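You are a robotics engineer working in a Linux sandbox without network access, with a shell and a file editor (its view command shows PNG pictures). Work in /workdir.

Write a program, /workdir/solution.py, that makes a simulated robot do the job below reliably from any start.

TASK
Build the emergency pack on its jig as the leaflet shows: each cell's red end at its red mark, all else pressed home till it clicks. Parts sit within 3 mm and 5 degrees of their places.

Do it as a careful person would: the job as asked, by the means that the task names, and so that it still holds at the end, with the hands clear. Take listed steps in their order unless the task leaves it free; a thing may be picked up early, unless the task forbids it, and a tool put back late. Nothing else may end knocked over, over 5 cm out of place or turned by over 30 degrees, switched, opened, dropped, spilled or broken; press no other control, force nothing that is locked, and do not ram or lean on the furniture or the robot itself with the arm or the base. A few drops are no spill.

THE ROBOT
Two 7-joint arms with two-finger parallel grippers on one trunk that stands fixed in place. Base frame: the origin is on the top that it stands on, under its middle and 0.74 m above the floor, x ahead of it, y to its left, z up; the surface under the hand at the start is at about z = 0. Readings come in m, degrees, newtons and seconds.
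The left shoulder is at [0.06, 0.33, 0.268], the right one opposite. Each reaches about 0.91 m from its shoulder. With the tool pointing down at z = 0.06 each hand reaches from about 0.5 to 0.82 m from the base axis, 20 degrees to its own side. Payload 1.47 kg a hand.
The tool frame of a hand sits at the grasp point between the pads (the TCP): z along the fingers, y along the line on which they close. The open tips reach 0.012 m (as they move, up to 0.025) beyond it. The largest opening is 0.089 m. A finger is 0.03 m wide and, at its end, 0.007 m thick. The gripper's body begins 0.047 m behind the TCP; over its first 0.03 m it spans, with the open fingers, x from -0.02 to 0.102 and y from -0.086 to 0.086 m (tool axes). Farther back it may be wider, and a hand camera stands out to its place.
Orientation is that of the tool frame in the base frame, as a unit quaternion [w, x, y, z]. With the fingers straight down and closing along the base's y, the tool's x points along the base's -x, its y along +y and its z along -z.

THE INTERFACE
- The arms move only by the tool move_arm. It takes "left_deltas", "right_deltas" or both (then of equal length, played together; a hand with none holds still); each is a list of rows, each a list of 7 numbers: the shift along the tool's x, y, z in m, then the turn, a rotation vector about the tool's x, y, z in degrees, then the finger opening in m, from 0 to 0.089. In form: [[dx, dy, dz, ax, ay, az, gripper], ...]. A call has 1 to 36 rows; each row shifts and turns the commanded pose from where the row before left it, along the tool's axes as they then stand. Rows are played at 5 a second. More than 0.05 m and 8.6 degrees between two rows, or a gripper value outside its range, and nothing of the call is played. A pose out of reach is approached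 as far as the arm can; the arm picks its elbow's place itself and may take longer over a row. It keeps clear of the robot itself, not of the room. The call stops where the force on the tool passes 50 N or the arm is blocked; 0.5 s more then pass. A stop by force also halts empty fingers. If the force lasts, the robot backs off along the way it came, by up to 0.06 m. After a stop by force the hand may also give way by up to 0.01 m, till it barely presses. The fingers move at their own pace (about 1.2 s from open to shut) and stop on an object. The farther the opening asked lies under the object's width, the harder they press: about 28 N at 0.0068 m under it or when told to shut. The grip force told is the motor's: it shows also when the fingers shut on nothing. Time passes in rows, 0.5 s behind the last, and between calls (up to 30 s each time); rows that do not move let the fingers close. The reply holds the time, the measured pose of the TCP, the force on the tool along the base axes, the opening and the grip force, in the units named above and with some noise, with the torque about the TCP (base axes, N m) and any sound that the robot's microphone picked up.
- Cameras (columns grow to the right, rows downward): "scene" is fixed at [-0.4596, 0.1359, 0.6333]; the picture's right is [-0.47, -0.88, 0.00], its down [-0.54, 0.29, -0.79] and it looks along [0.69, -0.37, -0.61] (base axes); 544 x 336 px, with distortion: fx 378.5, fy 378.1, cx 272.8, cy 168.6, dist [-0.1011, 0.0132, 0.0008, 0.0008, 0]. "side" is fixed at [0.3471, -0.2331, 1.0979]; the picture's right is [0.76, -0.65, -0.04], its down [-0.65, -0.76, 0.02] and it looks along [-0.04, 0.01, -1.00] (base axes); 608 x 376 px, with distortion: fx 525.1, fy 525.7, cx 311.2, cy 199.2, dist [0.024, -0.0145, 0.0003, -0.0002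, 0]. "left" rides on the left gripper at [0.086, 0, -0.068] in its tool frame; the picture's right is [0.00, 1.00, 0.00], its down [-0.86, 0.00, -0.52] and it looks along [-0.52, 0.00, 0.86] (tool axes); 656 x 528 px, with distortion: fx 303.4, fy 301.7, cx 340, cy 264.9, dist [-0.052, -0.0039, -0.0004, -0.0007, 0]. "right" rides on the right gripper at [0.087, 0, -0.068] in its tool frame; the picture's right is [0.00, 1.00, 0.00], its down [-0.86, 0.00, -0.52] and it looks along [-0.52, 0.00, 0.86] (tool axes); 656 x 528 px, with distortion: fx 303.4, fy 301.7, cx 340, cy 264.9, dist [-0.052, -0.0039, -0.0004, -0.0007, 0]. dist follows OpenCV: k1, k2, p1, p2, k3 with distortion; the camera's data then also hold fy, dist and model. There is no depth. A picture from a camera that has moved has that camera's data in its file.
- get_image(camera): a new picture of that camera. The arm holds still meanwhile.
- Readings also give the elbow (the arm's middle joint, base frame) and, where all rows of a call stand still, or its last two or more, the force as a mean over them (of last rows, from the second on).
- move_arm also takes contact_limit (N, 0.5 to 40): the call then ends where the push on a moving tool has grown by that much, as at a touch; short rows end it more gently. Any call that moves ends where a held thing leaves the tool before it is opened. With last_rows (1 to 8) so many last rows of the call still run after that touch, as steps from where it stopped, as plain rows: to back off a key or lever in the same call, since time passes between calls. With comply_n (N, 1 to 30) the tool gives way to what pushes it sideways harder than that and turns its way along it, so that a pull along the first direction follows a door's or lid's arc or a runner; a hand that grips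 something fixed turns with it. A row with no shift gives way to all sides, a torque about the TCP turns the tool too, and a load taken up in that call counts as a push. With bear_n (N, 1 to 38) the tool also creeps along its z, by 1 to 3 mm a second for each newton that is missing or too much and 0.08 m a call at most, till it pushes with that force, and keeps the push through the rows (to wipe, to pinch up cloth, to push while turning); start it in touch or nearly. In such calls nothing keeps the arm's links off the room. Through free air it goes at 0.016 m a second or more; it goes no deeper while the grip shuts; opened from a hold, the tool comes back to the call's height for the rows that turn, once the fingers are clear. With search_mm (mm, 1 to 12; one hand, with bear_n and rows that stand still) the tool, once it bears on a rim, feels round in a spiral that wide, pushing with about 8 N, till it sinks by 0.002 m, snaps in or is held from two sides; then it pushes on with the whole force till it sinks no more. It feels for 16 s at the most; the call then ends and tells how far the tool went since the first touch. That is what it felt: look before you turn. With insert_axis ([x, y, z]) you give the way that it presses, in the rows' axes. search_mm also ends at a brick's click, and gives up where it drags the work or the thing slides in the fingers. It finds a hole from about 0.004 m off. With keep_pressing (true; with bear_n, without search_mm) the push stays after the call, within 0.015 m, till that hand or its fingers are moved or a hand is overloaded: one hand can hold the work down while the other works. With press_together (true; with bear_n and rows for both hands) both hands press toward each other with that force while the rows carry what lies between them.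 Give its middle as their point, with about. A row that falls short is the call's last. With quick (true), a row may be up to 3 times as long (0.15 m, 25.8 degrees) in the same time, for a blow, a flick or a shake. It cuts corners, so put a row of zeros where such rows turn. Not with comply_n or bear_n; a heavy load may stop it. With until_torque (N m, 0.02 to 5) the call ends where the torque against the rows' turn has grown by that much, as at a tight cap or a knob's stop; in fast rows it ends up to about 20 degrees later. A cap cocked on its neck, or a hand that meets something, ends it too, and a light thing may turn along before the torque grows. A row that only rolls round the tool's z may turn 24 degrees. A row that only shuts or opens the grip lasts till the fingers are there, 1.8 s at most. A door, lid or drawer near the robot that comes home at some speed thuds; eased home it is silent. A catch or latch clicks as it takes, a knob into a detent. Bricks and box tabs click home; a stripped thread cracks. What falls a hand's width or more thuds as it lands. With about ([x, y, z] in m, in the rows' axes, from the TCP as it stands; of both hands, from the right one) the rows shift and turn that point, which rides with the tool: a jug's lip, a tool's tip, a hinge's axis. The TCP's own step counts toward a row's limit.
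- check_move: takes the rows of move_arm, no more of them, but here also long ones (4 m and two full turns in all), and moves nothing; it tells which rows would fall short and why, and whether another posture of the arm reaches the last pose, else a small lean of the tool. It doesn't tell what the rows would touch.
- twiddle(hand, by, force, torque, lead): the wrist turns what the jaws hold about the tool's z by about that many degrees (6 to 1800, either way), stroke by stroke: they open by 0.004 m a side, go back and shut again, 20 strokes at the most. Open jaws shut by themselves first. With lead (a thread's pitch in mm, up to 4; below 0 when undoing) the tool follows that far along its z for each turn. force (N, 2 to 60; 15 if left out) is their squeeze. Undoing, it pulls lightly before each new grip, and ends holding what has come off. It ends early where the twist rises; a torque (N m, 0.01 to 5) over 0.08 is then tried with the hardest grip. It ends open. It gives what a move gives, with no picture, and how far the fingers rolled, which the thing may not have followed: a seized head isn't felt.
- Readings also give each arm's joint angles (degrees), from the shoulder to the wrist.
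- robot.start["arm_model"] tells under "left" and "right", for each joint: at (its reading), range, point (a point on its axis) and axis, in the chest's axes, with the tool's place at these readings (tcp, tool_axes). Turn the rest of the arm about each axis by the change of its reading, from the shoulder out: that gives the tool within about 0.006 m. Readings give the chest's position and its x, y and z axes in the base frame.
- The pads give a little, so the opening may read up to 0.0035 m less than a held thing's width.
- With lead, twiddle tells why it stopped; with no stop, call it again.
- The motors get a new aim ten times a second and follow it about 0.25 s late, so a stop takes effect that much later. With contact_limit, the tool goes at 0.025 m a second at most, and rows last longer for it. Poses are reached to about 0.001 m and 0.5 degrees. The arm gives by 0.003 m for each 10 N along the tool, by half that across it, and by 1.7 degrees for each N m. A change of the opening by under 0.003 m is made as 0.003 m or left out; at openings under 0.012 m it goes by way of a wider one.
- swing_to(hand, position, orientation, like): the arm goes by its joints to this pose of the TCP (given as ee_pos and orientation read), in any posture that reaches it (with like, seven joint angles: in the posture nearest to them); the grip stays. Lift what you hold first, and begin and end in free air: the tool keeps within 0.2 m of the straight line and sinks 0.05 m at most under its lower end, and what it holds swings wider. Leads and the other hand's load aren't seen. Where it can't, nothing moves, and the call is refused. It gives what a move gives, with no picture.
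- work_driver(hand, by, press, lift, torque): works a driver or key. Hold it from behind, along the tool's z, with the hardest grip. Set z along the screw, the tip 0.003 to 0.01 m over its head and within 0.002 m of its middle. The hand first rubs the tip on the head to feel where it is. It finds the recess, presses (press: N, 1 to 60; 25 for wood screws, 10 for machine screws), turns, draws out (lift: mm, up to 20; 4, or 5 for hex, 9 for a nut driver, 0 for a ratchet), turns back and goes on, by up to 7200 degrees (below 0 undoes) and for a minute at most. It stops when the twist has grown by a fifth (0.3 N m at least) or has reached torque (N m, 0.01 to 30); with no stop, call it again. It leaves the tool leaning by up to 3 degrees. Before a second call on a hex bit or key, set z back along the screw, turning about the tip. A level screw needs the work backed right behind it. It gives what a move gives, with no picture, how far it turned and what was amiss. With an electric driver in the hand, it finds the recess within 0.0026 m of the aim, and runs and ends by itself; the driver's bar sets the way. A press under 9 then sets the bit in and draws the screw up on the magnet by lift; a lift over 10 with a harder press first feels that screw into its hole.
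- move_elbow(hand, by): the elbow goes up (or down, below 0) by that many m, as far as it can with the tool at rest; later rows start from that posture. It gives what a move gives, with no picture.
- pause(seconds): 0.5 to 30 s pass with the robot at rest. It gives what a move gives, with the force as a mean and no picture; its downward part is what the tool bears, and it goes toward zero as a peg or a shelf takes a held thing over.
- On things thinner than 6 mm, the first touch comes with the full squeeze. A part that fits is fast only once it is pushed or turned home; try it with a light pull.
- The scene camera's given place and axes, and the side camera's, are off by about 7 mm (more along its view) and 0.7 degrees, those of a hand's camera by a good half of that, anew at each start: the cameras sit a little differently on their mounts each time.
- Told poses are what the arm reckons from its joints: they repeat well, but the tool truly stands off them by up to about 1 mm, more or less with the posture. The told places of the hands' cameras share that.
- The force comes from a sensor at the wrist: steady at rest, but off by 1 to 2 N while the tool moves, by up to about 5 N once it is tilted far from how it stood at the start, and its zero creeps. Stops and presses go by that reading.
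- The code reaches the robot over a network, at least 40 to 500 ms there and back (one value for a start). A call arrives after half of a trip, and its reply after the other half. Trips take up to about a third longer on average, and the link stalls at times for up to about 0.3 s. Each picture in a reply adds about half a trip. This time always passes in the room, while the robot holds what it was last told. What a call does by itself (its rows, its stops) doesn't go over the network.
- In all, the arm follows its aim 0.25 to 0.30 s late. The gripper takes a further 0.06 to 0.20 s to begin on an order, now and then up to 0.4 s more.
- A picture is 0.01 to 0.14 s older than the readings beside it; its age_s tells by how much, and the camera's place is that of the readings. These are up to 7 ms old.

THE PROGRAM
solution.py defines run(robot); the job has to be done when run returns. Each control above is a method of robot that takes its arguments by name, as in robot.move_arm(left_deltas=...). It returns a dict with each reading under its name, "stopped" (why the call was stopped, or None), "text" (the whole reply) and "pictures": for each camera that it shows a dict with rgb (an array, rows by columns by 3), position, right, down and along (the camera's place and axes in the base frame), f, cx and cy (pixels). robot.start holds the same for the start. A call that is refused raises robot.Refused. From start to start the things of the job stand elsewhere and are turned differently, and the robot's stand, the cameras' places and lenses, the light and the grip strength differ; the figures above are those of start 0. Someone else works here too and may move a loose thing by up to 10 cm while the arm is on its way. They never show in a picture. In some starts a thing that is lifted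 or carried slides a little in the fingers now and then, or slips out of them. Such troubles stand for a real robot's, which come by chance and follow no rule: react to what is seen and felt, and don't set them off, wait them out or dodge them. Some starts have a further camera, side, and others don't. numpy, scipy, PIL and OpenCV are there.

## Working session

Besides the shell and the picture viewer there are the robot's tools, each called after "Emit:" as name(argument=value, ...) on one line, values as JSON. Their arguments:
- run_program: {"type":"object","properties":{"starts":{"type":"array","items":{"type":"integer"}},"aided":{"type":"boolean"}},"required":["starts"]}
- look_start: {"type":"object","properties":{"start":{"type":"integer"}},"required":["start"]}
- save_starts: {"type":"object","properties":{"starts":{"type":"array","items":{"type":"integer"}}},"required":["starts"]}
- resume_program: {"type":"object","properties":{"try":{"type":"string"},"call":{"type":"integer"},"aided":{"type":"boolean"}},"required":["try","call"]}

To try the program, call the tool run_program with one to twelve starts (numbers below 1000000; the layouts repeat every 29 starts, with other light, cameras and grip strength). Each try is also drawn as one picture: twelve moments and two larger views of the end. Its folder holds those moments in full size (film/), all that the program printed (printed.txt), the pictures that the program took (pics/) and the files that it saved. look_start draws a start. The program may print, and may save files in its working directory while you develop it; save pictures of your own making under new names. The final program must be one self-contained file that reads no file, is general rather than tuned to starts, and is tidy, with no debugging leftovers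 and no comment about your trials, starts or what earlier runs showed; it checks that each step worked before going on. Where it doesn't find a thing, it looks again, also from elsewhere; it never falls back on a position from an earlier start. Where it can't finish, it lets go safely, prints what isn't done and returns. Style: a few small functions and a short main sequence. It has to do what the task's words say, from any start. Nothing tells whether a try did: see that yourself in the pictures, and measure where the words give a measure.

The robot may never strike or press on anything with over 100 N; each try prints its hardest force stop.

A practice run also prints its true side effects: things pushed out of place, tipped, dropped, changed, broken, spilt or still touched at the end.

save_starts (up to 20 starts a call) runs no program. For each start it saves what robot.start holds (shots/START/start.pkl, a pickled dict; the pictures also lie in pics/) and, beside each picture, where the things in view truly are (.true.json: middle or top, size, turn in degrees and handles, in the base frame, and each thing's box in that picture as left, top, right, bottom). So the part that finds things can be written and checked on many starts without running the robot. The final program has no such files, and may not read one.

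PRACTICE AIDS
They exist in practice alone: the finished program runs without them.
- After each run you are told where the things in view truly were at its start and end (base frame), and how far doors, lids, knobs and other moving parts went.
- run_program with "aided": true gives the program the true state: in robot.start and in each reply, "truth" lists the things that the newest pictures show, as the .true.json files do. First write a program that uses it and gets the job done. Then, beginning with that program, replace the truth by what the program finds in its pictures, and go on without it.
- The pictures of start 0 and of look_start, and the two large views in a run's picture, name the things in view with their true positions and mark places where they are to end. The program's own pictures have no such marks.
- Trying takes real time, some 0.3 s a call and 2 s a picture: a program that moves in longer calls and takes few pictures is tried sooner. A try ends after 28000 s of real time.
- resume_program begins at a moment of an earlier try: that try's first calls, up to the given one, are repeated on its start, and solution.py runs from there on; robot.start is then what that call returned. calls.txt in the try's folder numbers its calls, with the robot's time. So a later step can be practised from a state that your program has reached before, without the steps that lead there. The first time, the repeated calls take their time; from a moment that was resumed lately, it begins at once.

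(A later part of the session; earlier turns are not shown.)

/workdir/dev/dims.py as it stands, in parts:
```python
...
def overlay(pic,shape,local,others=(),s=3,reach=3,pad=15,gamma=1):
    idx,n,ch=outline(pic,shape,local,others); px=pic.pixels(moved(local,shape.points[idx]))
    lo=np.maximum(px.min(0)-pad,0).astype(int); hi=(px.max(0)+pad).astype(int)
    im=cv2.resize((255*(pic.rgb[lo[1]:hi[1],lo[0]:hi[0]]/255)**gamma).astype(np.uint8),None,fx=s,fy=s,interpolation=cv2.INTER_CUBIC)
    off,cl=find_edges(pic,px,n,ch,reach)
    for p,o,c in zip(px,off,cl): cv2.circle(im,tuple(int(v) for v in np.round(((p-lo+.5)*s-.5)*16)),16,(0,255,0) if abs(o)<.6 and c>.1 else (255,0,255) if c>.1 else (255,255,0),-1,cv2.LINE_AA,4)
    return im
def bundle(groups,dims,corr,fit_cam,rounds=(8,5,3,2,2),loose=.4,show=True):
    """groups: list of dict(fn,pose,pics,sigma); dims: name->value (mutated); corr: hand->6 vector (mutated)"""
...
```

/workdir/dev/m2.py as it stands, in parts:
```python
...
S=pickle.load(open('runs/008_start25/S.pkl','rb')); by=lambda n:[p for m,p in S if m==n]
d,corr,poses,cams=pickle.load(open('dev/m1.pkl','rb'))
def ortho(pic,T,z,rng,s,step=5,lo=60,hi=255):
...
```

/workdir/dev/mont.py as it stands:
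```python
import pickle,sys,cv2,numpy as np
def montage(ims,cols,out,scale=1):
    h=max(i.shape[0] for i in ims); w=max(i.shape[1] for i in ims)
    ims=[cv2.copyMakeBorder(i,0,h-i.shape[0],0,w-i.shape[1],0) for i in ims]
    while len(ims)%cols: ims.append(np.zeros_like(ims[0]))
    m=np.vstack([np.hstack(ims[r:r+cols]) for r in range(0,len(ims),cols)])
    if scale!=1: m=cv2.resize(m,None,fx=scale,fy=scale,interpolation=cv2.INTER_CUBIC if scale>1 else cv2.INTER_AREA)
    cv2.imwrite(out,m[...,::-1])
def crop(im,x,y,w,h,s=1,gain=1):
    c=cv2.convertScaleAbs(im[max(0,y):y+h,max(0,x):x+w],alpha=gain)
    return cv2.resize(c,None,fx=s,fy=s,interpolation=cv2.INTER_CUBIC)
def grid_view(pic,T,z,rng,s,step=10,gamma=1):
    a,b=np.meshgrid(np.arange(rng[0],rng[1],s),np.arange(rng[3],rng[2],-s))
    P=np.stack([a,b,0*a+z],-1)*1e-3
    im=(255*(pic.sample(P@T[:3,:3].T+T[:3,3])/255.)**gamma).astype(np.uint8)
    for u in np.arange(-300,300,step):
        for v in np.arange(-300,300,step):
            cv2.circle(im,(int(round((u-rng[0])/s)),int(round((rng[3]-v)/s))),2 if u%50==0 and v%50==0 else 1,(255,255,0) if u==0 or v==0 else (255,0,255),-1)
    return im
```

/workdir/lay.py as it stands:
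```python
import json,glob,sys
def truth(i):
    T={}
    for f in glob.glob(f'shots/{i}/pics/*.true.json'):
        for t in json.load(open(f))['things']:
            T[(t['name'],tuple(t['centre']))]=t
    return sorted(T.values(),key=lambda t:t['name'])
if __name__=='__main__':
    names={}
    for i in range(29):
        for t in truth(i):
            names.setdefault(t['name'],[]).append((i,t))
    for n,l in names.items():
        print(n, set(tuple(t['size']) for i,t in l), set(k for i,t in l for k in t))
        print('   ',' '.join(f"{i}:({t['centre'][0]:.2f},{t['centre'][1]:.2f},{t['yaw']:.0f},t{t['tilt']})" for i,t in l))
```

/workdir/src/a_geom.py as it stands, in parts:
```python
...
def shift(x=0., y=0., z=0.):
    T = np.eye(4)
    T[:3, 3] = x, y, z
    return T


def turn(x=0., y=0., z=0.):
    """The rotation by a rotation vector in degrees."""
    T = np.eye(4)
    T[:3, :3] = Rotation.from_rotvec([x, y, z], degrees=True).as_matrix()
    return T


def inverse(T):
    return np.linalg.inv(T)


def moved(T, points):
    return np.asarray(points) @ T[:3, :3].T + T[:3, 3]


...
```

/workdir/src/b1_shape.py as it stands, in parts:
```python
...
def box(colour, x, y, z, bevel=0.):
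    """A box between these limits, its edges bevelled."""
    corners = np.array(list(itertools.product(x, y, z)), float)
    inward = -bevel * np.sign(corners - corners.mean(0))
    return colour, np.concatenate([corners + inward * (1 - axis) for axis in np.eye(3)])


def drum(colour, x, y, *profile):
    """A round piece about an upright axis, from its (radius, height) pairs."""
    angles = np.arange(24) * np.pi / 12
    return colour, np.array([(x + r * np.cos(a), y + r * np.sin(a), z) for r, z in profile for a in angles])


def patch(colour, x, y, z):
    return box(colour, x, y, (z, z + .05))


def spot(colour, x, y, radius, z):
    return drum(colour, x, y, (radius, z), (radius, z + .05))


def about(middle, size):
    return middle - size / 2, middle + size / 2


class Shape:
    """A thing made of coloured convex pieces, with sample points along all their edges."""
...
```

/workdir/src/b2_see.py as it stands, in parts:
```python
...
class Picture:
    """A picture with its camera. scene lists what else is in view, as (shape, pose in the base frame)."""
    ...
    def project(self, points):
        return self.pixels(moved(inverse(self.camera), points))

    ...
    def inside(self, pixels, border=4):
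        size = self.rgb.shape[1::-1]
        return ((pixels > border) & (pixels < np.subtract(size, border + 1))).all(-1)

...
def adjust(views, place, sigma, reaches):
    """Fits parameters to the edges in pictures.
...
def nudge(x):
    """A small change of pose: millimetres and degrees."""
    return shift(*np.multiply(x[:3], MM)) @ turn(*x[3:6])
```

View /workdir/view/a.png

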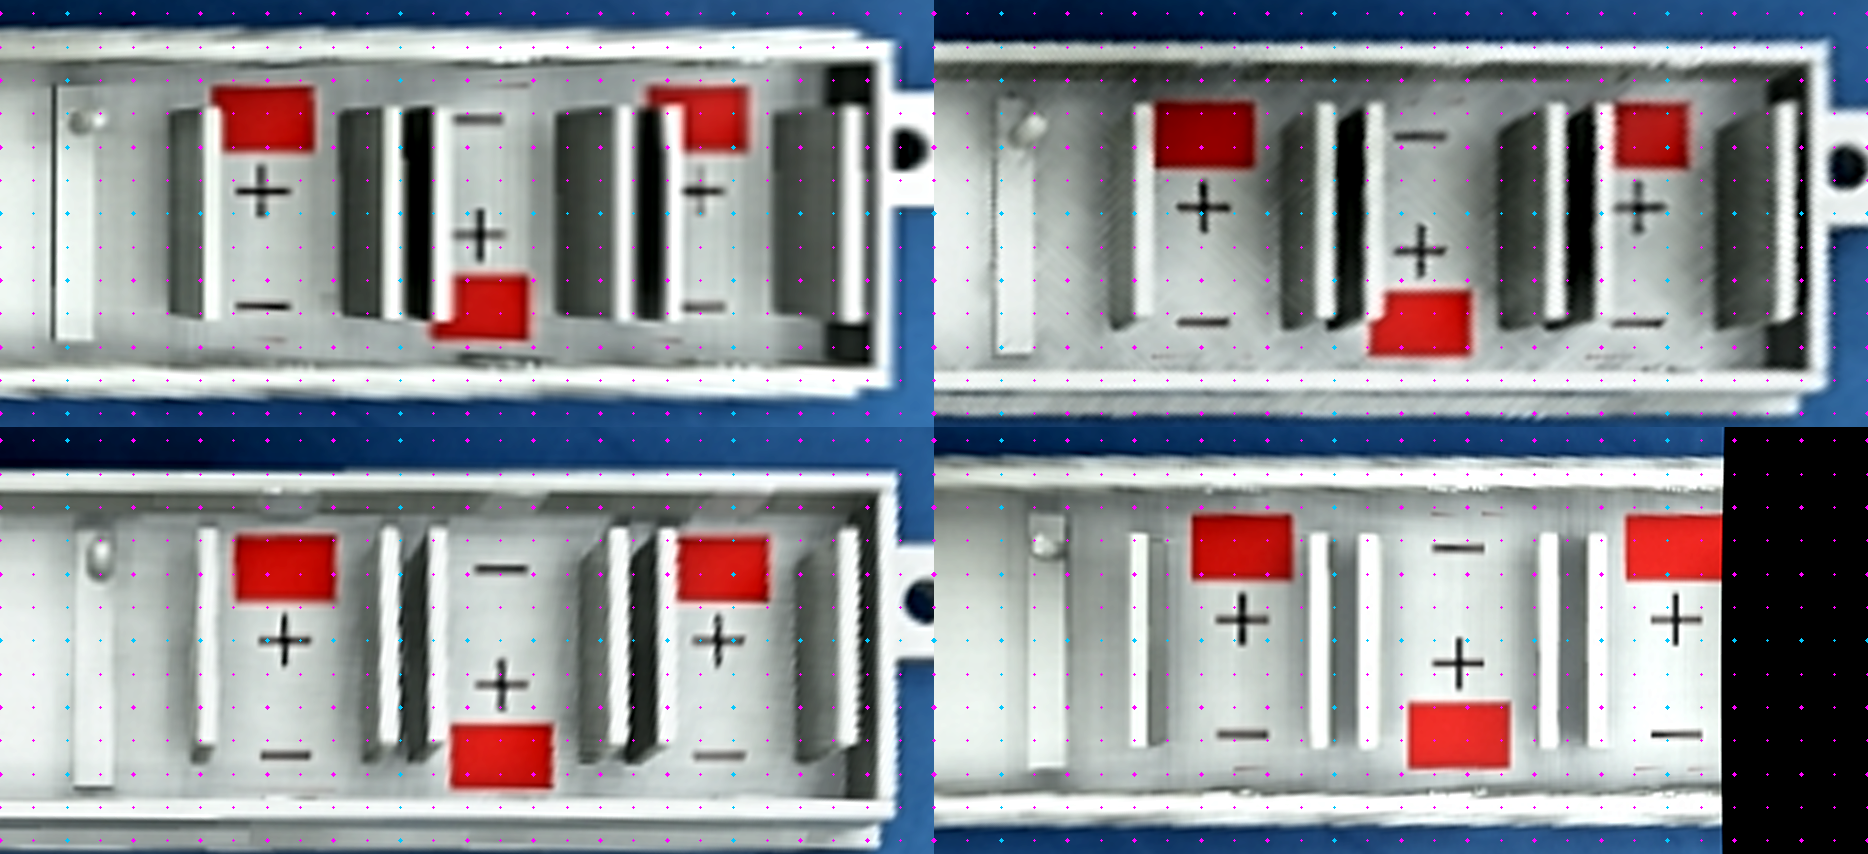

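View /workdir/view/b.png

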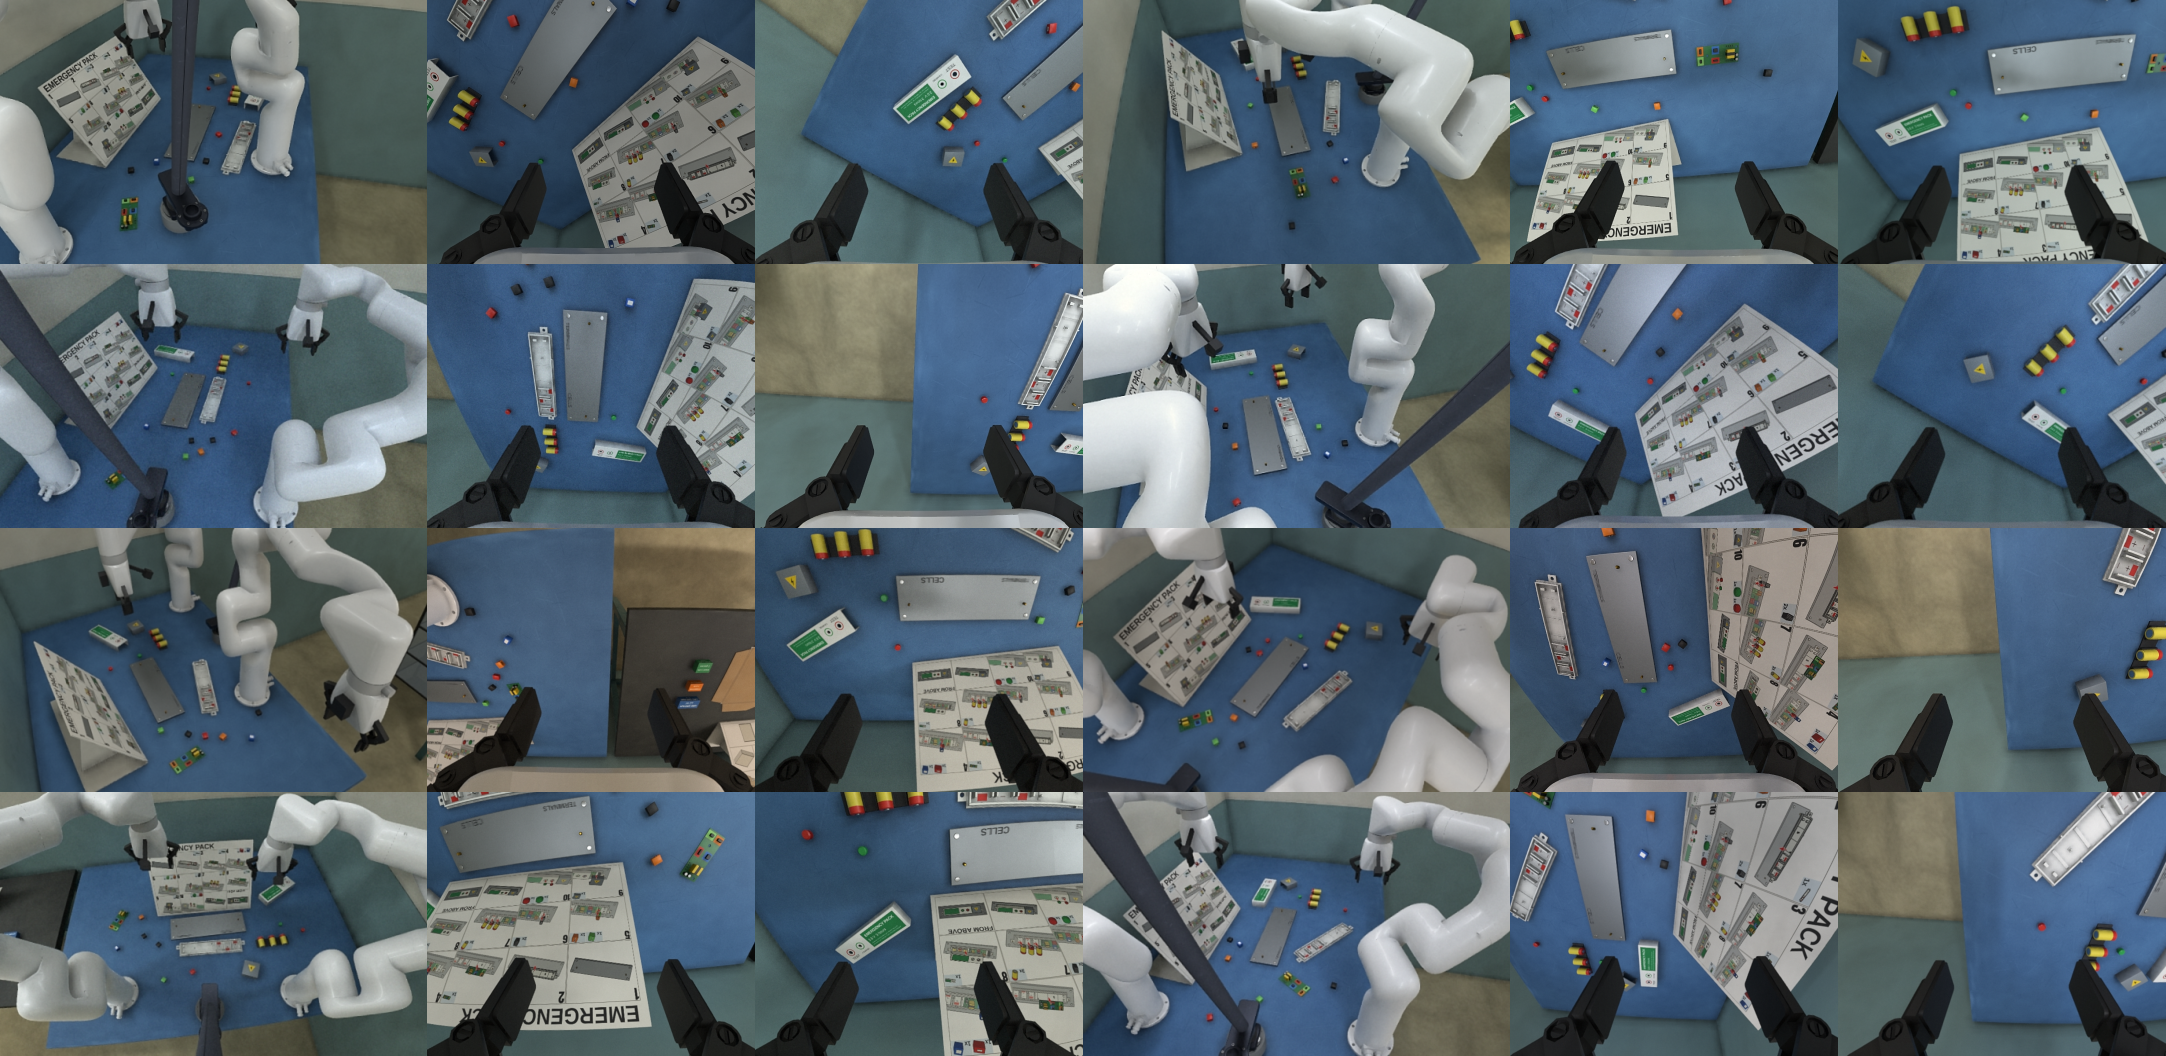

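```bash
cd /workdir && cat > /tmp/v.py <<'E'
import sys; sys.path.insert(0,'dev')
from mont import *
S=pickle.load(open('runs/008_start25/S.pkl','rb'))
S6=pickle.load(open('runs/006_start4/S.pkl','rb'))
print([(i,n) for i,(n,p) in enumerate(S6)])
g=lambda im,y:(255*(im/255.)**y).astype(np.uint8)
ims=[crop(S[i][1]['rgb'],270,175,120,120,3) for i in range(32,36)]+[g(crop(S[i][1]['rgb'],270,175,120,120,3),.55) for i in range(36,40)]
ims+=[g(crop(S6[i][1]['rgb'],270,175,120,120,3),.55) for i in range(4,8)]+[crop(S[0][1]['rgb'],275,190,120,120,3),crop(S[8][1]['rgb'],65,35,120,120,3),crop(S[11][1]['rgb'],490,80,120,120,3)]
montage(ims,5,'view/a.png')
E
python3 /tmp/v.py
```

```text
[(0, 'board'), (1, 'board'), (2, 'board'), (3, 'board'), (4, 'cord'), (5, 'cord'), (6, 'cord'), (7, 'cord'), (8, 'orange'), (9, 'orange'), (10, 'orange'), (11, 'fuse'), (12, 'fuse'), (13, 'fuse'), (14, 'case'), (15, 'case'), (16, 'case'), (17, 'case'), (18, 'case'), (19, 'case'), (20, 'case'), (21, 'cells'), (22, 'cells'), (23, 'cells'), (24, 'cells'), (25, 'button'), (26, 'button'), (27, 'green'), (28, 'green'), (29, 'green'), (30, 'cover'), (31, 'cover'), (32, 'cover'), (33, 'cover'), (34, 'lid'), (35, 'lid'), (36, 'lid'), (37, 'jig'), (38, 'jig'), (39, 'jig')]
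```

View /workdir/view/a.png

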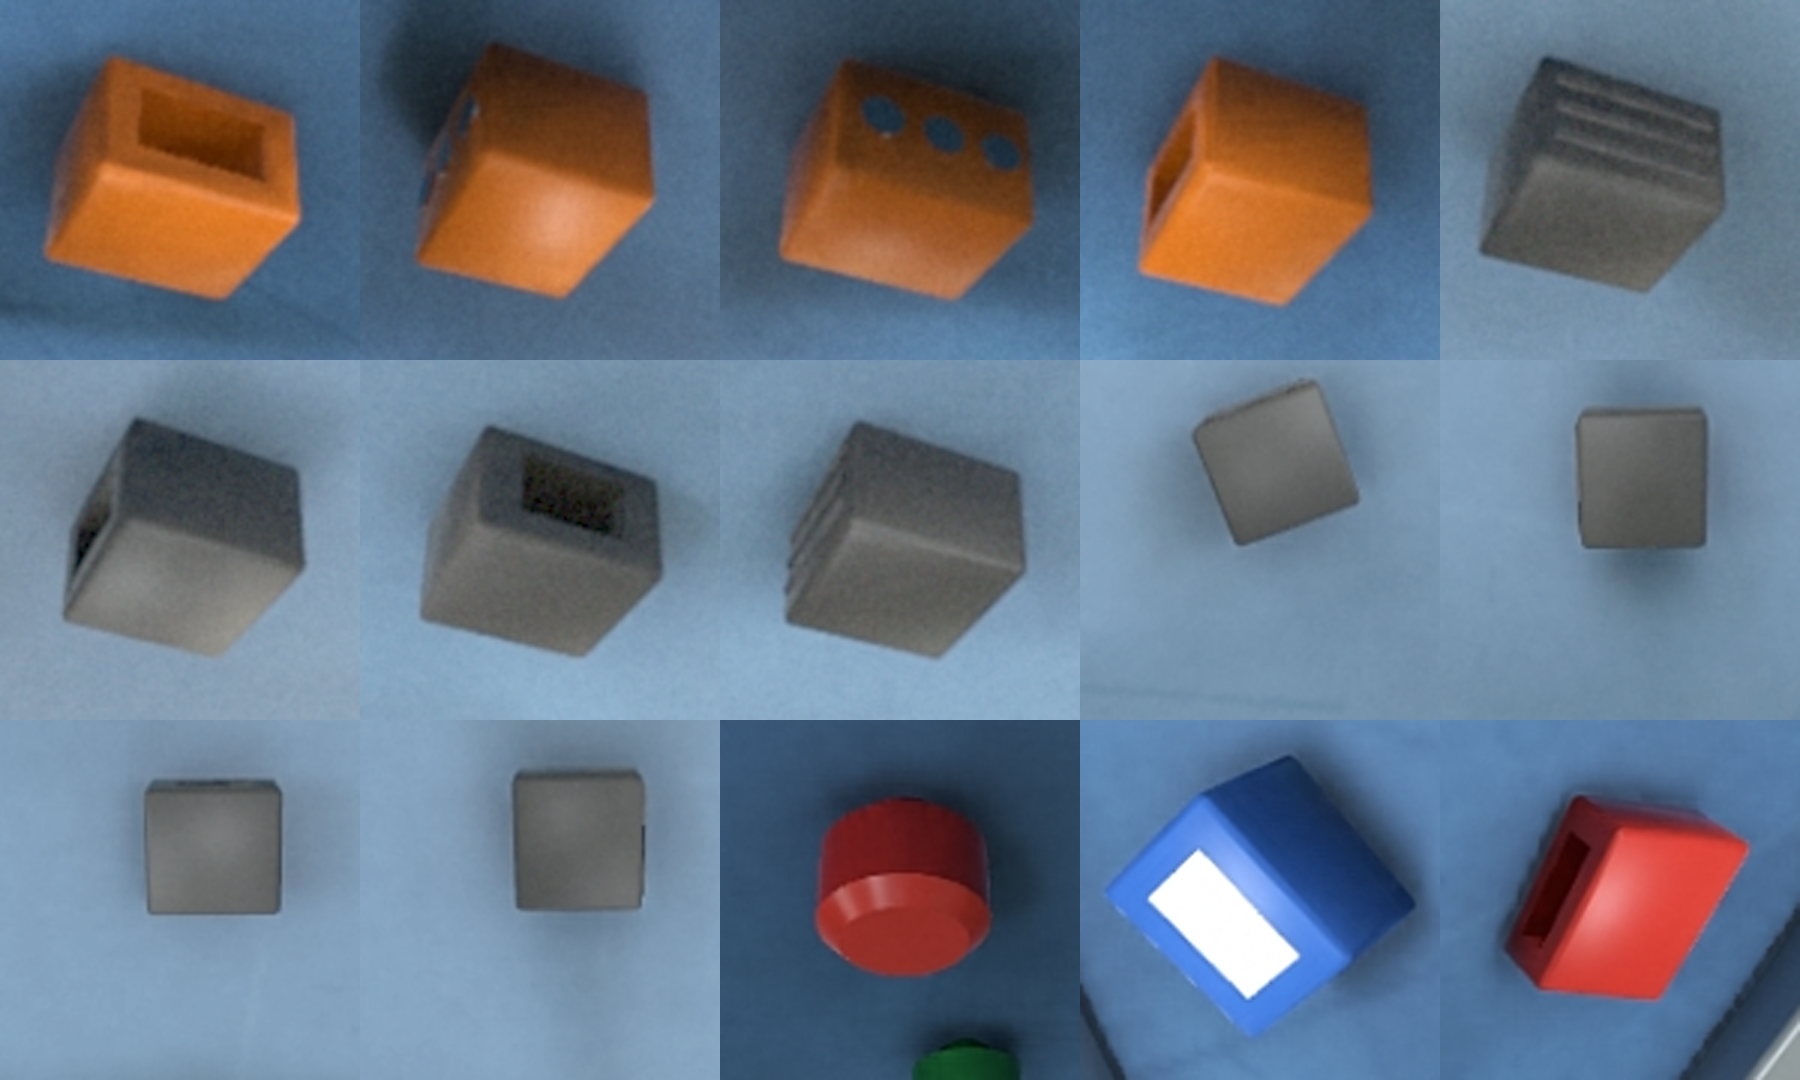

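```bash
cd /workdir && cat > /tmp/v.py <<'E'
import sys,json,glob; sys.path.insert(0,'dev'); sys.path.insert(0,'.')
from dims import *
import lay
stats={}; B=[]
def bal(rgb):
    hsv=cv2.cvtColor(rgb,cv2.COLOR_RGB2HSV); m=(hsv[...,0]>97)&(hsv[...,0]<116)&(hsv[...,1]>80)&(hsv[...,2]>35)
    return np.median(rgb[m],0) if m.sum()>2000 else None
for i in range(40):
    s=pickle.load(open(f'shots/{i}/start.pkl','rb'))
    for c,d in s['pictures'].items():
        b=bal(d['rgb'])
        if b is None: continue
        B.append(b)
        if c not in('left','right'): continue
        P=Picture(d); im=d['rgb']*(np.array([66,97,130])/b)
        f=glob.glob(f'shots/{i}/pics/*{c}.true.json')[0]
        for t in json.load(open(f))['things']:
            T=shift(*t['centre'])@turn(z=t['yaw']); n=t['name']
            off={'long pack lid':[(0,.026,.015),(.085,.018,.015)],'charger board':[(.01,0,-.008),(.029,.007,.009),(-.042,-.019,-.008)],'white pack case':[(-.03,0,-.005),(.034,.015,-.005)],'grey terminal cover':[(0,.022,.015),(0.004,0,.015)],'yellow cell':[(0,-.004,.005),(0,.018,.006)],'blue relay':[(0,0,-.003)]}.get(n,[(0,0,0)])
            if 'leaf' in n: continue
            for k,o in enumerate(off):
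                px=P.project(moved(T,np.array(o,float)))
                if P.inside(px) and px[1]<320:
                    x,y=px.round().astype(int); stats.setdefault((n,k),[]).append(np.median(im[y-1:y+2,x-1:x+2].reshape(-1,3),0))
B=np.array(B); print('bench',np.percentile(B,[0,50,100],axis=0), np.percentile(B/B.sum(1)[:,None],[0,50,100],axis=0).round(3))
for k,v in sorted(stats.items()):
    v=np.array(v); ch=v/v.sum(1)[:,None]
    print(k,len(v),np.median(v,0).round(),'r',np.percentile(ch[:,0],[5,50,95]).round(2),'g',np.percentile(ch[:,1],[5,50,95]).round(2),'b',np.percentile(ch[:,2],[5,50,95]).round(2),'V',np.percentile(v.mean(1),[5,50,95]).round())
for i in range(29):
    cells=[t for t in lay.truth(i) if 'cell' in t['name']]
    J=shift(*np.mean([t['centre'] for t in cells],0)[:2])@turn(z=cells[0]['yaw'])@shift(-.255,.11)
    e=moved(J,[(-.111,0,0),(0,0,0),(.103,0,0)])[:,:2]
    print(i,len(cells),J[:2,3].round(2),cells[0]['yaw'],'L',np.linalg.norm(e-(.06,.33),axis=1).round(2),'R',np.linalg.norm(e-(.06,-.33),axis=1).round(2),'pole',np.linalg.norm(e,axis=1).min().round(2))
s=pickle.load(open('shots/0/start.pkl','rb')); print(s['arm_model']['left']['range'],s['arm_model']['right']['range'])
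E
python3 /tmp/v.py
```

```text
bench [[ 37.  60.  84.]
 [ 55.  83. 114.]
 [ 76. 112. 154.]] [[0.202 0.317 0.407]
 [0.219 0.33  0.452]
 [0.257 0.339 0.474]]
('blue relay', 0) 24 [186. 196. 192.] r [0.15 0.31 0.33] g [0.29 0.33 0.34] b [0.33 0.36 0.56] V [ 64. 193. 229.]
('charger board', 0) 32 [55. 95. 64.] r [0.22 0.26 0.37] g [0.36 0.43 0.47] b [0.27 0.3  0.39] V [ 51.  73. 100.]
('charger board', 1) 31 [178. 155.  65.] r [0.25 0.44 0.47] g [0.35 0.4  0.42] b [0.13 0.17 0.37] V [ 69. 130. 156.]
('charger board', 2) 34 [111. 161. 104.] r [0.23 0.3  0.31] g [0.33 0.43 0.45] b [0.25 0.27 0.43] V [ 71. 124. 159.]
('cord grip', 0) 59 [48. 49. 50.] r [0.27 0.33 0.34] g [0.33 0.33 0.34] b [0.33 0.34 0.42] V [28. 49. 74.]
('green charge lens', 0) 47 [ 54. 139.  75.] r [0.16 0.2  0.24] g [0.36 0.52 0.56] b [0.26 0.28 0.42] V [ 53.  89. 121.]
('green lamp terminal', 0) 29 [105. 181.  88.] r [0.27 0.28 0.29] g [0.46 0.48 0.5 ] b [0.23 0.24 0.26] V [ 79. 125. 164.]
('grey terminal cover', 0) 25 [112. 122. 124.] r [0.31 0.32 0.33] g [0.33 0.34 0.34] b [0.34 0.35 0.35] V [ 89. 120. 134.]
('grey terminal cover', 1) 23 [194. 161.  52.] r [0.33 0.47 0.51] g [0.34 0.41 0.43] b [0.07 0.12 0.33] V [ 92. 141. 171.]
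('long pack lid', 0) 39 [157. 162. 156.] r [0.18 0.32 0.34] g [0.33 0.34 0.53] b [0.29 0.32 0.41] V [ 64. 158. 229.]
('long pack lid', 1) 40 [ 68. 124.  82.] r [0.18 0.24 0.34] g [0.34 0.45 0.52] b [0.29 0.3  0.33] V [ 67.  89. 260.]
('orange mains terminal', 0) 34 [204. 118.  50.] r [0.51 0.55 0.58] g [0.3  0.31 0.32] b [0.1  0.14 0.18] V [ 88. 126. 157.]
('red fuse', 0) 31 [176.  65.  59.] r [0.43 0.58 0.67] g [0.18 0.22 0.27] b [0.15 0.2  0.32] V [ 58.  96. 129.]
('red test button', 0) 47 [179.  59.  56.] r [0.37 0.6  0.67] g [0.17 0.2  0.28] b [0.15 0.2  0.36] V [ 59.  96. 152.]
('white pack case', 0) 25 [202. 203. 196.] r [0.32 0.33 0.34] g [0.34 0.34 0.34] b [0.32 0.33 0.34] V [142. 200. 237.]
('white pack case', 1) 31 [154.  69.  67.] r [0.34 0.57 0.65] g [0.19 0.22 0.34] b [0.16 0.21 0.33] V [ 71. 101. 156.]
('yellow cell', 0) 79 [210. 194.  73.] r [0.42 0.44 0.46] g [0.39 0.41 0.41] b [0.14 0.16 0.18] V [137. 159. 185.]
('yellow cell', 1) 95 [171.  63.  61.] r [0.26 0.57 0.69] g [0.17 0.22 0.35] b [0.14 0.2  0.42] V [ 59.  97. 130.]
0 3 [ 0.33 -0.18] -41.0 L [0.48 0.58 0.68] R [0.28 0.3  0.35] pole 0.27
1 3 [0.31 0.02] -88.0 L [0.32 0.4  0.48] R [0.53 0.43 0.36] pole 0.31
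2 3 [ 0.35 -0.05] -89.0 L [0.39 0.48 0.56] R [0.48 0.4  0.34] pole 0.35
3 3 [0.33 0.16] -86.0 L [0.27 0.32 0.39] R [0.65 0.56 0.48] pole 0.34
4 3 [0.34 0.07] -83.0 L [0.31 0.38 0.47] R [0.58 0.49 0.42] pole 0.35
5 3 [0.33 0.09] -93.0 L [0.31 0.36 0.43] R [0.6  0.5  0.41] pole 0.32
6 3 [0.34 0.05] -87.0 L [0.32 0.4  0.48] R [0.56 0.47 0.39] pole 0.34
7 3 [ 0.36 -0.08] -97.0 L [0.43 0.51 0.58] R [0.48 0.39 0.32] pole 0.37
8 3 [ 0.31 -0.07] -93.0 L [0.39 0.47 0.56] R [0.45 0.36 0.29] pole 0.32
9 3 [0.48 0.01] -4.0 L [0.44 0.52 0.61] R [0.46 0.54 0.62] pole 0.37
10 3 [0.36 0.16] -89.0 L [0.3  0.34 0.4 ] R [0.67 0.58 0.49] pole 0.36
11 3 [ 0.37 -0.11] -41.0 L [0.43 0.54 0.64] R [0.37 0.37 0.41] pole 0.28
12 3 [0.28 0.12] -92.0 L [0.24 0.3  0.38] R [0.61 0.5  0.41] pole 0.28
13 3 [ 0.28 -0.  ] -88.0 L [0.31 0.4  0.49] R [0.49 0.39 0.32] pole 0.28
14 3 [0.36 0.14] -89.0 L [0.31 0.36 0.42] R [0.65 0.56 0.48] pole 0.37
15 3 [0.36 0.11] -95.0 L [0.33 0.38 0.44] R [0.63 0.53 0.45] pole 0.36
16 3 [ 0.35 -0.02] -87.0 L [0.37 0.46 0.54] R [0.51 0.43 0.36] pole 0.35
17 3 [ 0.37 -0.14] -89.0 L [0.47 0.56 0.65] R [0.43 0.36 0.32] pole 0.37
18 3 [ 0.36 -0.17] -91.0 L [0.49 0.58 0.67] R [0.41 0.34 0.31] pole 0.37
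19 3 [0.36 0.  ] -84.0 L [0.36 0.45 0.53] R [0.53 0.45 0.39] pole 0.36
20 3 [ 0.36 -0.18] -45.0 L [0.48 0.59 0.69] R [0.31 0.33 0.38] pole 0.3
21 3 [0.47 0.06] 2.0 L [0.4  0.49 0.58] R [0.49 0.56 0.65] pole 0.36
22 3 [0.35 0.  ] -83.0 L [0.35 0.43 0.52] R [0.52 0.44 0.38] pole 0.35
23 3 [ 0.35 -0.04] -86.0 L [0.38 0.47 0.56] R [0.5  0.42 0.36] pole 0.35
24 3 [ 0.38 -0.17] -39.0 L [0.49 0.6  0.7 ] R [0.33 0.36 0.41] pole 0.31
25 3 [0.35 0.1 ] -94.0 L [0.32 0.37 0.44] R [0.62 0.52 0.43] pole 0.35
26 3 [0.34 0.07] -87.0 L [0.32 0.38 0.46] R [0.58 0.49 0.42] pole 0.35
27 3 [0.36 0.05] -90.0 L [0.35 0.41 0.49] R [0.58 0.49 0.41] pole 0.37
28 3 [0.45 0.01] -5.0 L [0.42 0.51 0.59] R [0.45 0.52 0.59] pole 0.34
[[-175.0, 175.0], [-116.0, 118.0], [-175.0, 175.0], [-3.0, 181.0], [-175.0, 175.0], [-95.0, 178.0], [-175.0, 175.0]] [[-175.0, 175.0], [-116.0, 118.0], [-175.0, 175.0], [-3.0, 181.0], [-175.0, 175.0], [-95.0, 178.0], [-175.0, 175.0]]
```

```bash
cd /workdir && cat > dev/m3.py <<'E'
from dims import *
sys.path.insert(0,'.'); import lay
S=pickle.load(open('runs/008_start25/S.pkl','rb')); by=lambda n:[p for m,p in S if m==n]
d0,corr,poses,cams=pickle.load(open('dev/m1.pkl','rb'))
d=dict(ox=13,oy=19,oz=16,b=.8,osx=6.5,osy=12,sp=6,sr=1.8,kx=12,ky=18,kz=16.5,ksx=6,ksy=10,fx=19,fy=11,fz=16,fsx=12,fsy=4.5,flx=12,fly=5,rx=17,ry=16,rz=16.5,rlx=12,rly=7,
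 cr=11.5,cl=21.3,cb=11,cn=4.5,cc=1,br=8,bz=14,bc=2,b0=4,vx=30,vy=29,vz=30,t0=-10,t1=12,tw=13)
def body(c,D,k): return box(c,about(0,D[k+'x']),about(0,D[k+'y']),(0,D[k+'z']),D['b'])
def sock(D,k,c='black'): return patch(c,about(0,D[k+'sx']),about(0,D[k+'sy']),-.06)
def orange(D): return [body('orange',D,'o'),sock(D,'o'),*[spot('bench',0,s*D['sp'],D['sr'],D['oz']) for s in(-1,0,1)]]
def cord(D): return [body('black',D,'k'),sock(D,'k','grey')]
def fuse(D): return [body('red',D,'f'),sock(D,'f'),patch('white',about(0,D['flx']),about(0,D['fly']),D['fz'])]
def relay(D): return [body('blue',D,'r'),patch('white',about(0,D['rlx']),about(0,D['rly']),D['rz'])]
def cell(D): return [drum('yellow',0,0,(D['cr']-D['cc'],-D['cl']),(D['cr'],D['cc']-D['cl']),(D['cr'],D['cb'])),drum('red',0,0,(D['cr'],D['cb']),(D['cr'],D['cl']-D['cc']),(D['cr']-D['cc'],D['cl'])),spot('grey',0,0,D['cn'],D['cl'])]
def button(D,c='red'): return [drum(c,0,0,(D['br'],D['b0']),(D['br'],D['bz']-D['bc']),(D['br']-D['bc'],D['bz']))]
def tri(D): return 'yellow',np.array([(x,y,D['vz']+z) for x,y in((-D['tw'],D['t0']),(D['tw'],D['t0']),(0,D['t1'])) for z in(0,.05)])
def cover(D): return [box('grey',(-D['vx'],D['vx']),(-D['vy'],D['vy']),(0,D['vz']),.5),tri(D)]
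def best(fn,pics,cands):
    sh=Shape(*fn(d)); out=[]
    for T in cands:
        V=[Picture(p,nudge(corr[p['hand']])) for p in pics]
        x,s=adjust([(v,sh,[]) for v in V],lambda x:[inverse(v.camera)@shift(*T[:3,3])@nudge(x)@shift(*-T[:3,3])@T for v in V],[3,3,0,0,0,8],(8,4,2))
        out.append((s,shift(*T[:3,3])@nudge(x)@shift(*-T[:3,3])@T))
    print(fn.__name__,[round(s,2) for s,_ in out]); return max(out,key=lambda o:o[0])[1]
def lying(c,yaw,thin,h): return [shift(*c)@turn(z=yaw+a)@(turn(y=90) if thin=='x' else turn(x=90))@shift(z=-h/2) for a in(0,90,180,270)]
ALL=[3,3,3,1,1,1]
G=[dict(name='orange',fn=orange,pics=by('orange'),pose=best(orange,by('orange'),lying((.422,.416,.0065),-16,'x',16))),
 dict(name='cord',fn=cord,pics=by('grip'),pose=best(cord,by('grip'),lying((.299,.555,.006),-144,'x',16.5))),
 dict(name='fuse',fn=fuse,pics=by('case')[:7],pose=best(fuse,by('case')[:7],lying((.271,.075,.0055),88,'y',16))),
 dict(name='relay',fn=relay,pics=by('case')[:7],pose=best(relay,by('case')[:7],[shift(.262,0,0)@turn(z=120+a) for a in(0,90)])),
 dict(name='cell',fn=cell,pics=by('cell')+by('cover'),pose=best(cell,by('cell')+by('cover'),[shift(.222,-.194,.015)@turn(z=-94)@turn(x=-90)])),
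 dict(name='button',fn=button,pics=by('button')+by('lid'),pose=shift(.494,-.079,0)),
 dict(name='cover',fn=cover,pics=by('cover')+by('lid')+by('cell'),pose=best(cover,by('cover')+by('lid'),[shift(.287,-.281,0)@turn(z=110+a) for a in(0,90,180,270)]))]
for g in G: g['sigma']=ALL
G[-1]['sigma']=G[-2]['sigma']=G[3]['sigma']=[3,3,.01,.01,.01,3]
bundle(G,d,corr,[],rounds=(5,3,2,2))
ims=[overlay(g['views'][i][0],g['shape'],g['views'][i][1],g['views'][i][2],s,gamma=.7) for g,i,s in((G[0],0,4),(G[0],2,4),(G[1],2,4),(G[2],3,4),(G[3],0,3),(G[4],0,3.5),(G[5],0,4),(G[6],0,2))]
montage(ims,4,'view/a.png')
E
python3 dev/m3.py
```

```text
orange [0.0, 0.0, 0.0, 0.0]
cord [0.0, 0.0, 0.0, 0.0]
fuse [0.0, 0.0, 0.0, 0.0]
relay [np.float64(0.6), np.float64(0.29)]
cell [np.float64(0.79)]
cover [np.float64(0.59), np.float64(0.44), np.float64(0.47), np.float64(0.43)]
b=0.61 rx=16.86 ry=15.68(±0.2) rz=16.48(±0.3) rlx=11.08 rly=8.08 cr=11.41 cl=21.14 cb=11.02 cn=5.02 cc=1.32(±0.2) br=7.83 bz=13.54(±0.4) bc=2.11(±0.4) b0=2.98(±0.3) vx=29.99 vy=28.72 vz=29.58 t0=-11.86 t1=13.78(±0.3) tw=14.13(±0.2)
orange [-7.2681e+03  2.6211e+03  6.5000e+00] -16.0 med nan in nan
cord [6.9734e+03 5.4042e+03 6.0000e+00] -144.0 med nan in nan
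fuse [-7.7241e+03  3.5420e+02  5.5000e+00] 88.0 med nan in nan
relay [262.4   0.3  -0. ] 120.04 med 0.18 in 0.76
cell [ 221.9 -194.2   15. ] -93.65 med 0.2 in 0.88
button [493.9 -79.3  -0. ] -0.18 med 0.16 in 0.95
cover [ 287.5 -281.    -0. ] 110.16 med 0.21 in 0.86
per-picture rms [0.16 0.17 0.07 0.01 0.01 0.01]
numpy/_core/fromnumeric.py:3860: RuntimeWarning: Mean of empty slice.
  return _methods._mean(a, axis=axis, dtype=dtype,
numpy/_core/_methods.py:144: RuntimeWarning: invalid value encountered in scalar divide
  ret = ret.dtype.type(ret / rcount)
Traceback (most recent call last):
  File "/workdir/dev/m3.py", line 36, in <module>
    ims=[overlay(g['views'][i][0],g['shape'],g['views'][i][1],g['views'][i][2],s,gamma=.7) for g,i,s in((G[0],0,4),(G[0],2,4),(G[1],2,4),(G[2],3,4),(G[3],0,3),(G[4],0,3.5),(G[5],0,4),(G[6],0,2))]
         ~~~~~~~^^^^^^^^^^^^^^^^^^^^^^^^^^^^^^^^^^^^^^^^^^^^^^^^^^^^^^^^^^^^^^^^^^^^^^^^^^
  File "/workdir/dev/dims.py", line 11, in overlay
    lo=np.maximum(px.min(0)-pad,0).astype(int); hi=(px.max(0)+pad).astype(int)
                  ~~~~~~^^^
ValueError: zero-size array to reduction operation minimum which has no identity
```

View /workdir/view/a.png

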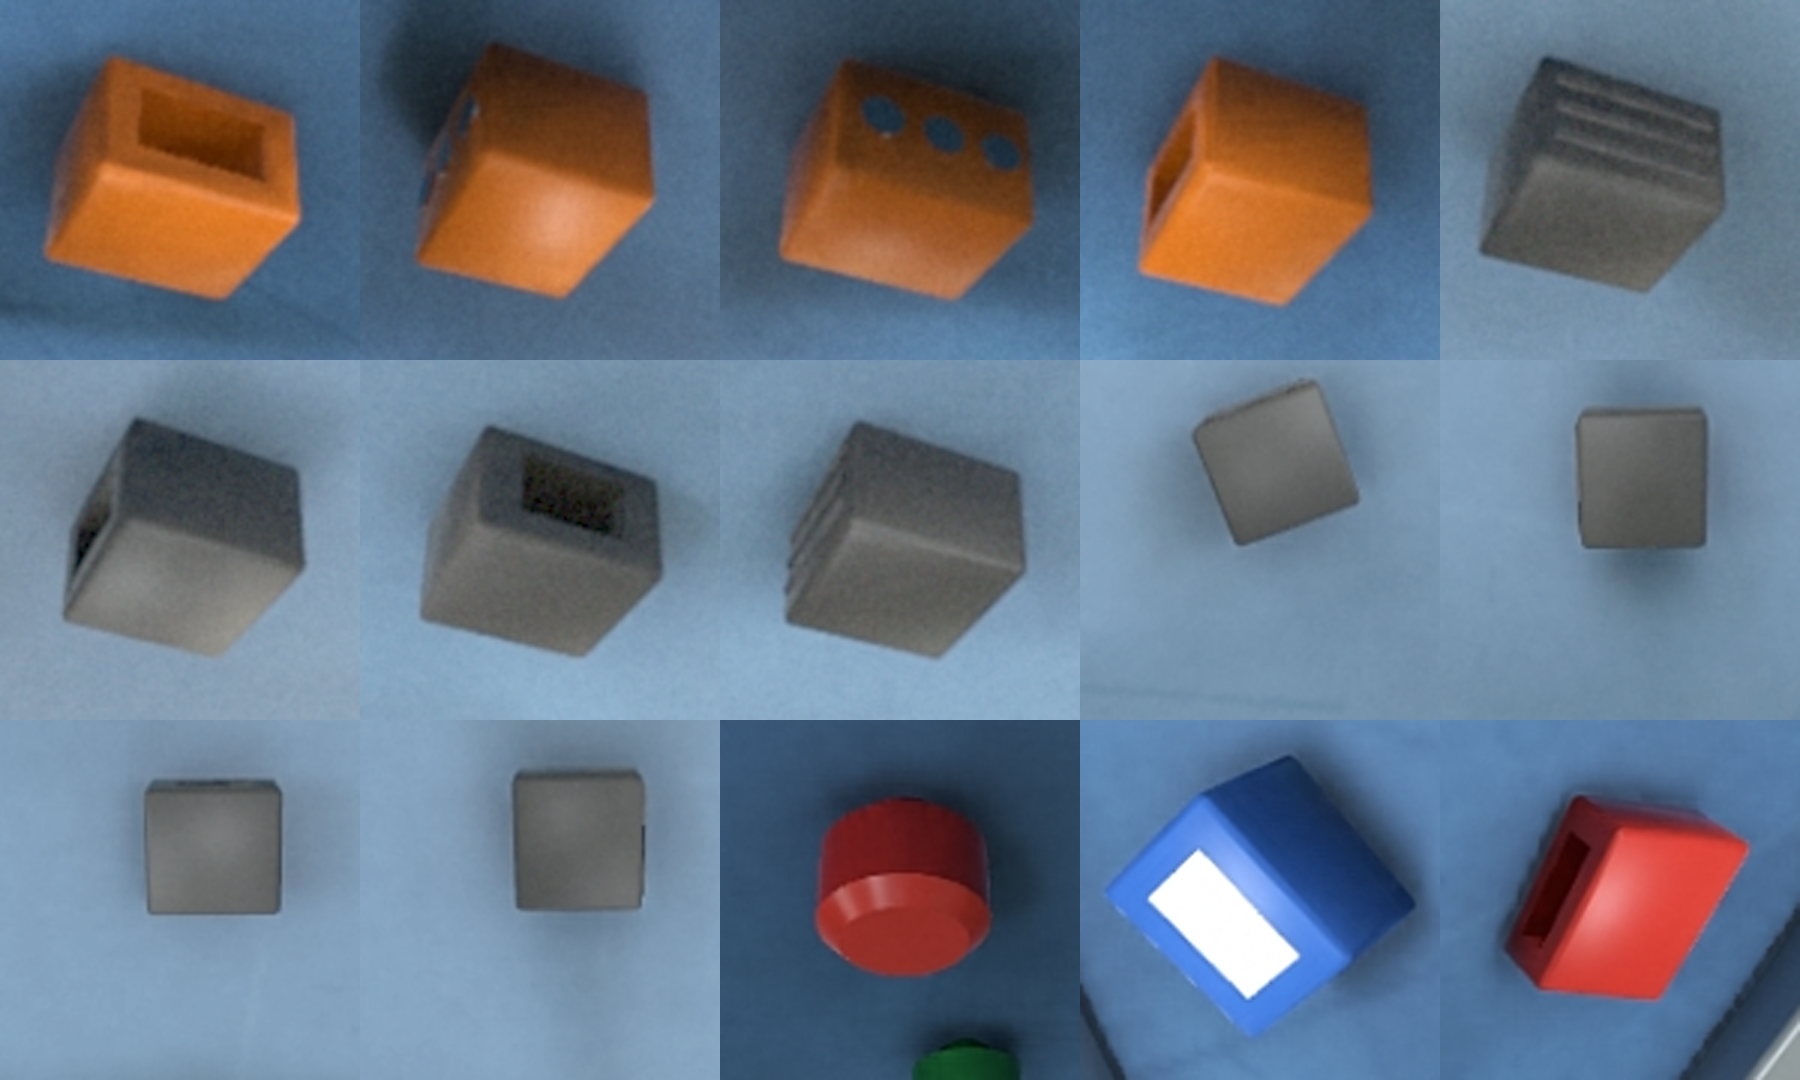

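```bash
cd /workdir && sed -i 's|shift(z=-h/2) for|shift(z=-h/2000) for|' dev/m3.py && python3 dev/m3.py 2>&1 | tail -20
```

```text
orange [np.float64(0.43), np.float64(0.26), np.float64(0.51), np.float64(0.28)]
cord [np.float64(0.53), np.float64(0.41), np.float64(0.49), np.float64(0.4)]
fuse [np.float64(0.67), np.float64(0.27), np.float64(0.67), np.float64(0.27)]
relay [np.float64(0.6), np.float64(0.29)]
cell [np.float64(0.79)]
cover [np.float64(0.59), np.float64(0.44), np.float64(0.47), np.float64(0.43)]
ox=13.27 oy=18.93 oz=16.04 b=0.70 osx=3.52(±0.3) osy=15.14(±0.3) kx=12.17 ky=17.93 kz=16.92 ksx=6.22(±0.5) ksy=10.52(±0.5) fx=18.82 fy=11.22(±0.2) fz=15.89 flx=12.19(±0.7) fly=9.77(±0.3) rx=16.87 ry=15.72 rz=16.65(±0.3) rlx=11.06 rly=8.07 cr=11.41 cl=21.14 cb=11.01 cn=5.02 cc=1.34(±0.2) br=7.83 bz=13.54(±0.4) bc=2.10(±0.4) b0=2.98(±0.3) vx=29.99 vy=28.72 vz=29.58 t0=-11.86 t1=13.78(±0.3) tw=14.13(±0.2)
orange [429.8 413.2   6. ] 162.19 med 0.14 in 0.9
cord [306.2 559.5   5.4] -15.24 med 0.15 in 0.92
fuse [279.4  74.1   5.1] -91.77 med 0.19 in 0.88
relay [ 2.624e+02  2.000e-01 -0.000e+00] 120.06 med 0.19 in 0.77
cell [ 221.9 -194.2   15. ] -93.65 med 0.2 in 0.88
button [493.9 -79.3  -0. ] -0.16 med 0.16 in 0.95
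cover [ 287.5 -281.    -0. ] 110.16 med 0.22 in 0.86
per-picture rms [0.25 0.25 0.15 0.01 0.01 0.01]
```

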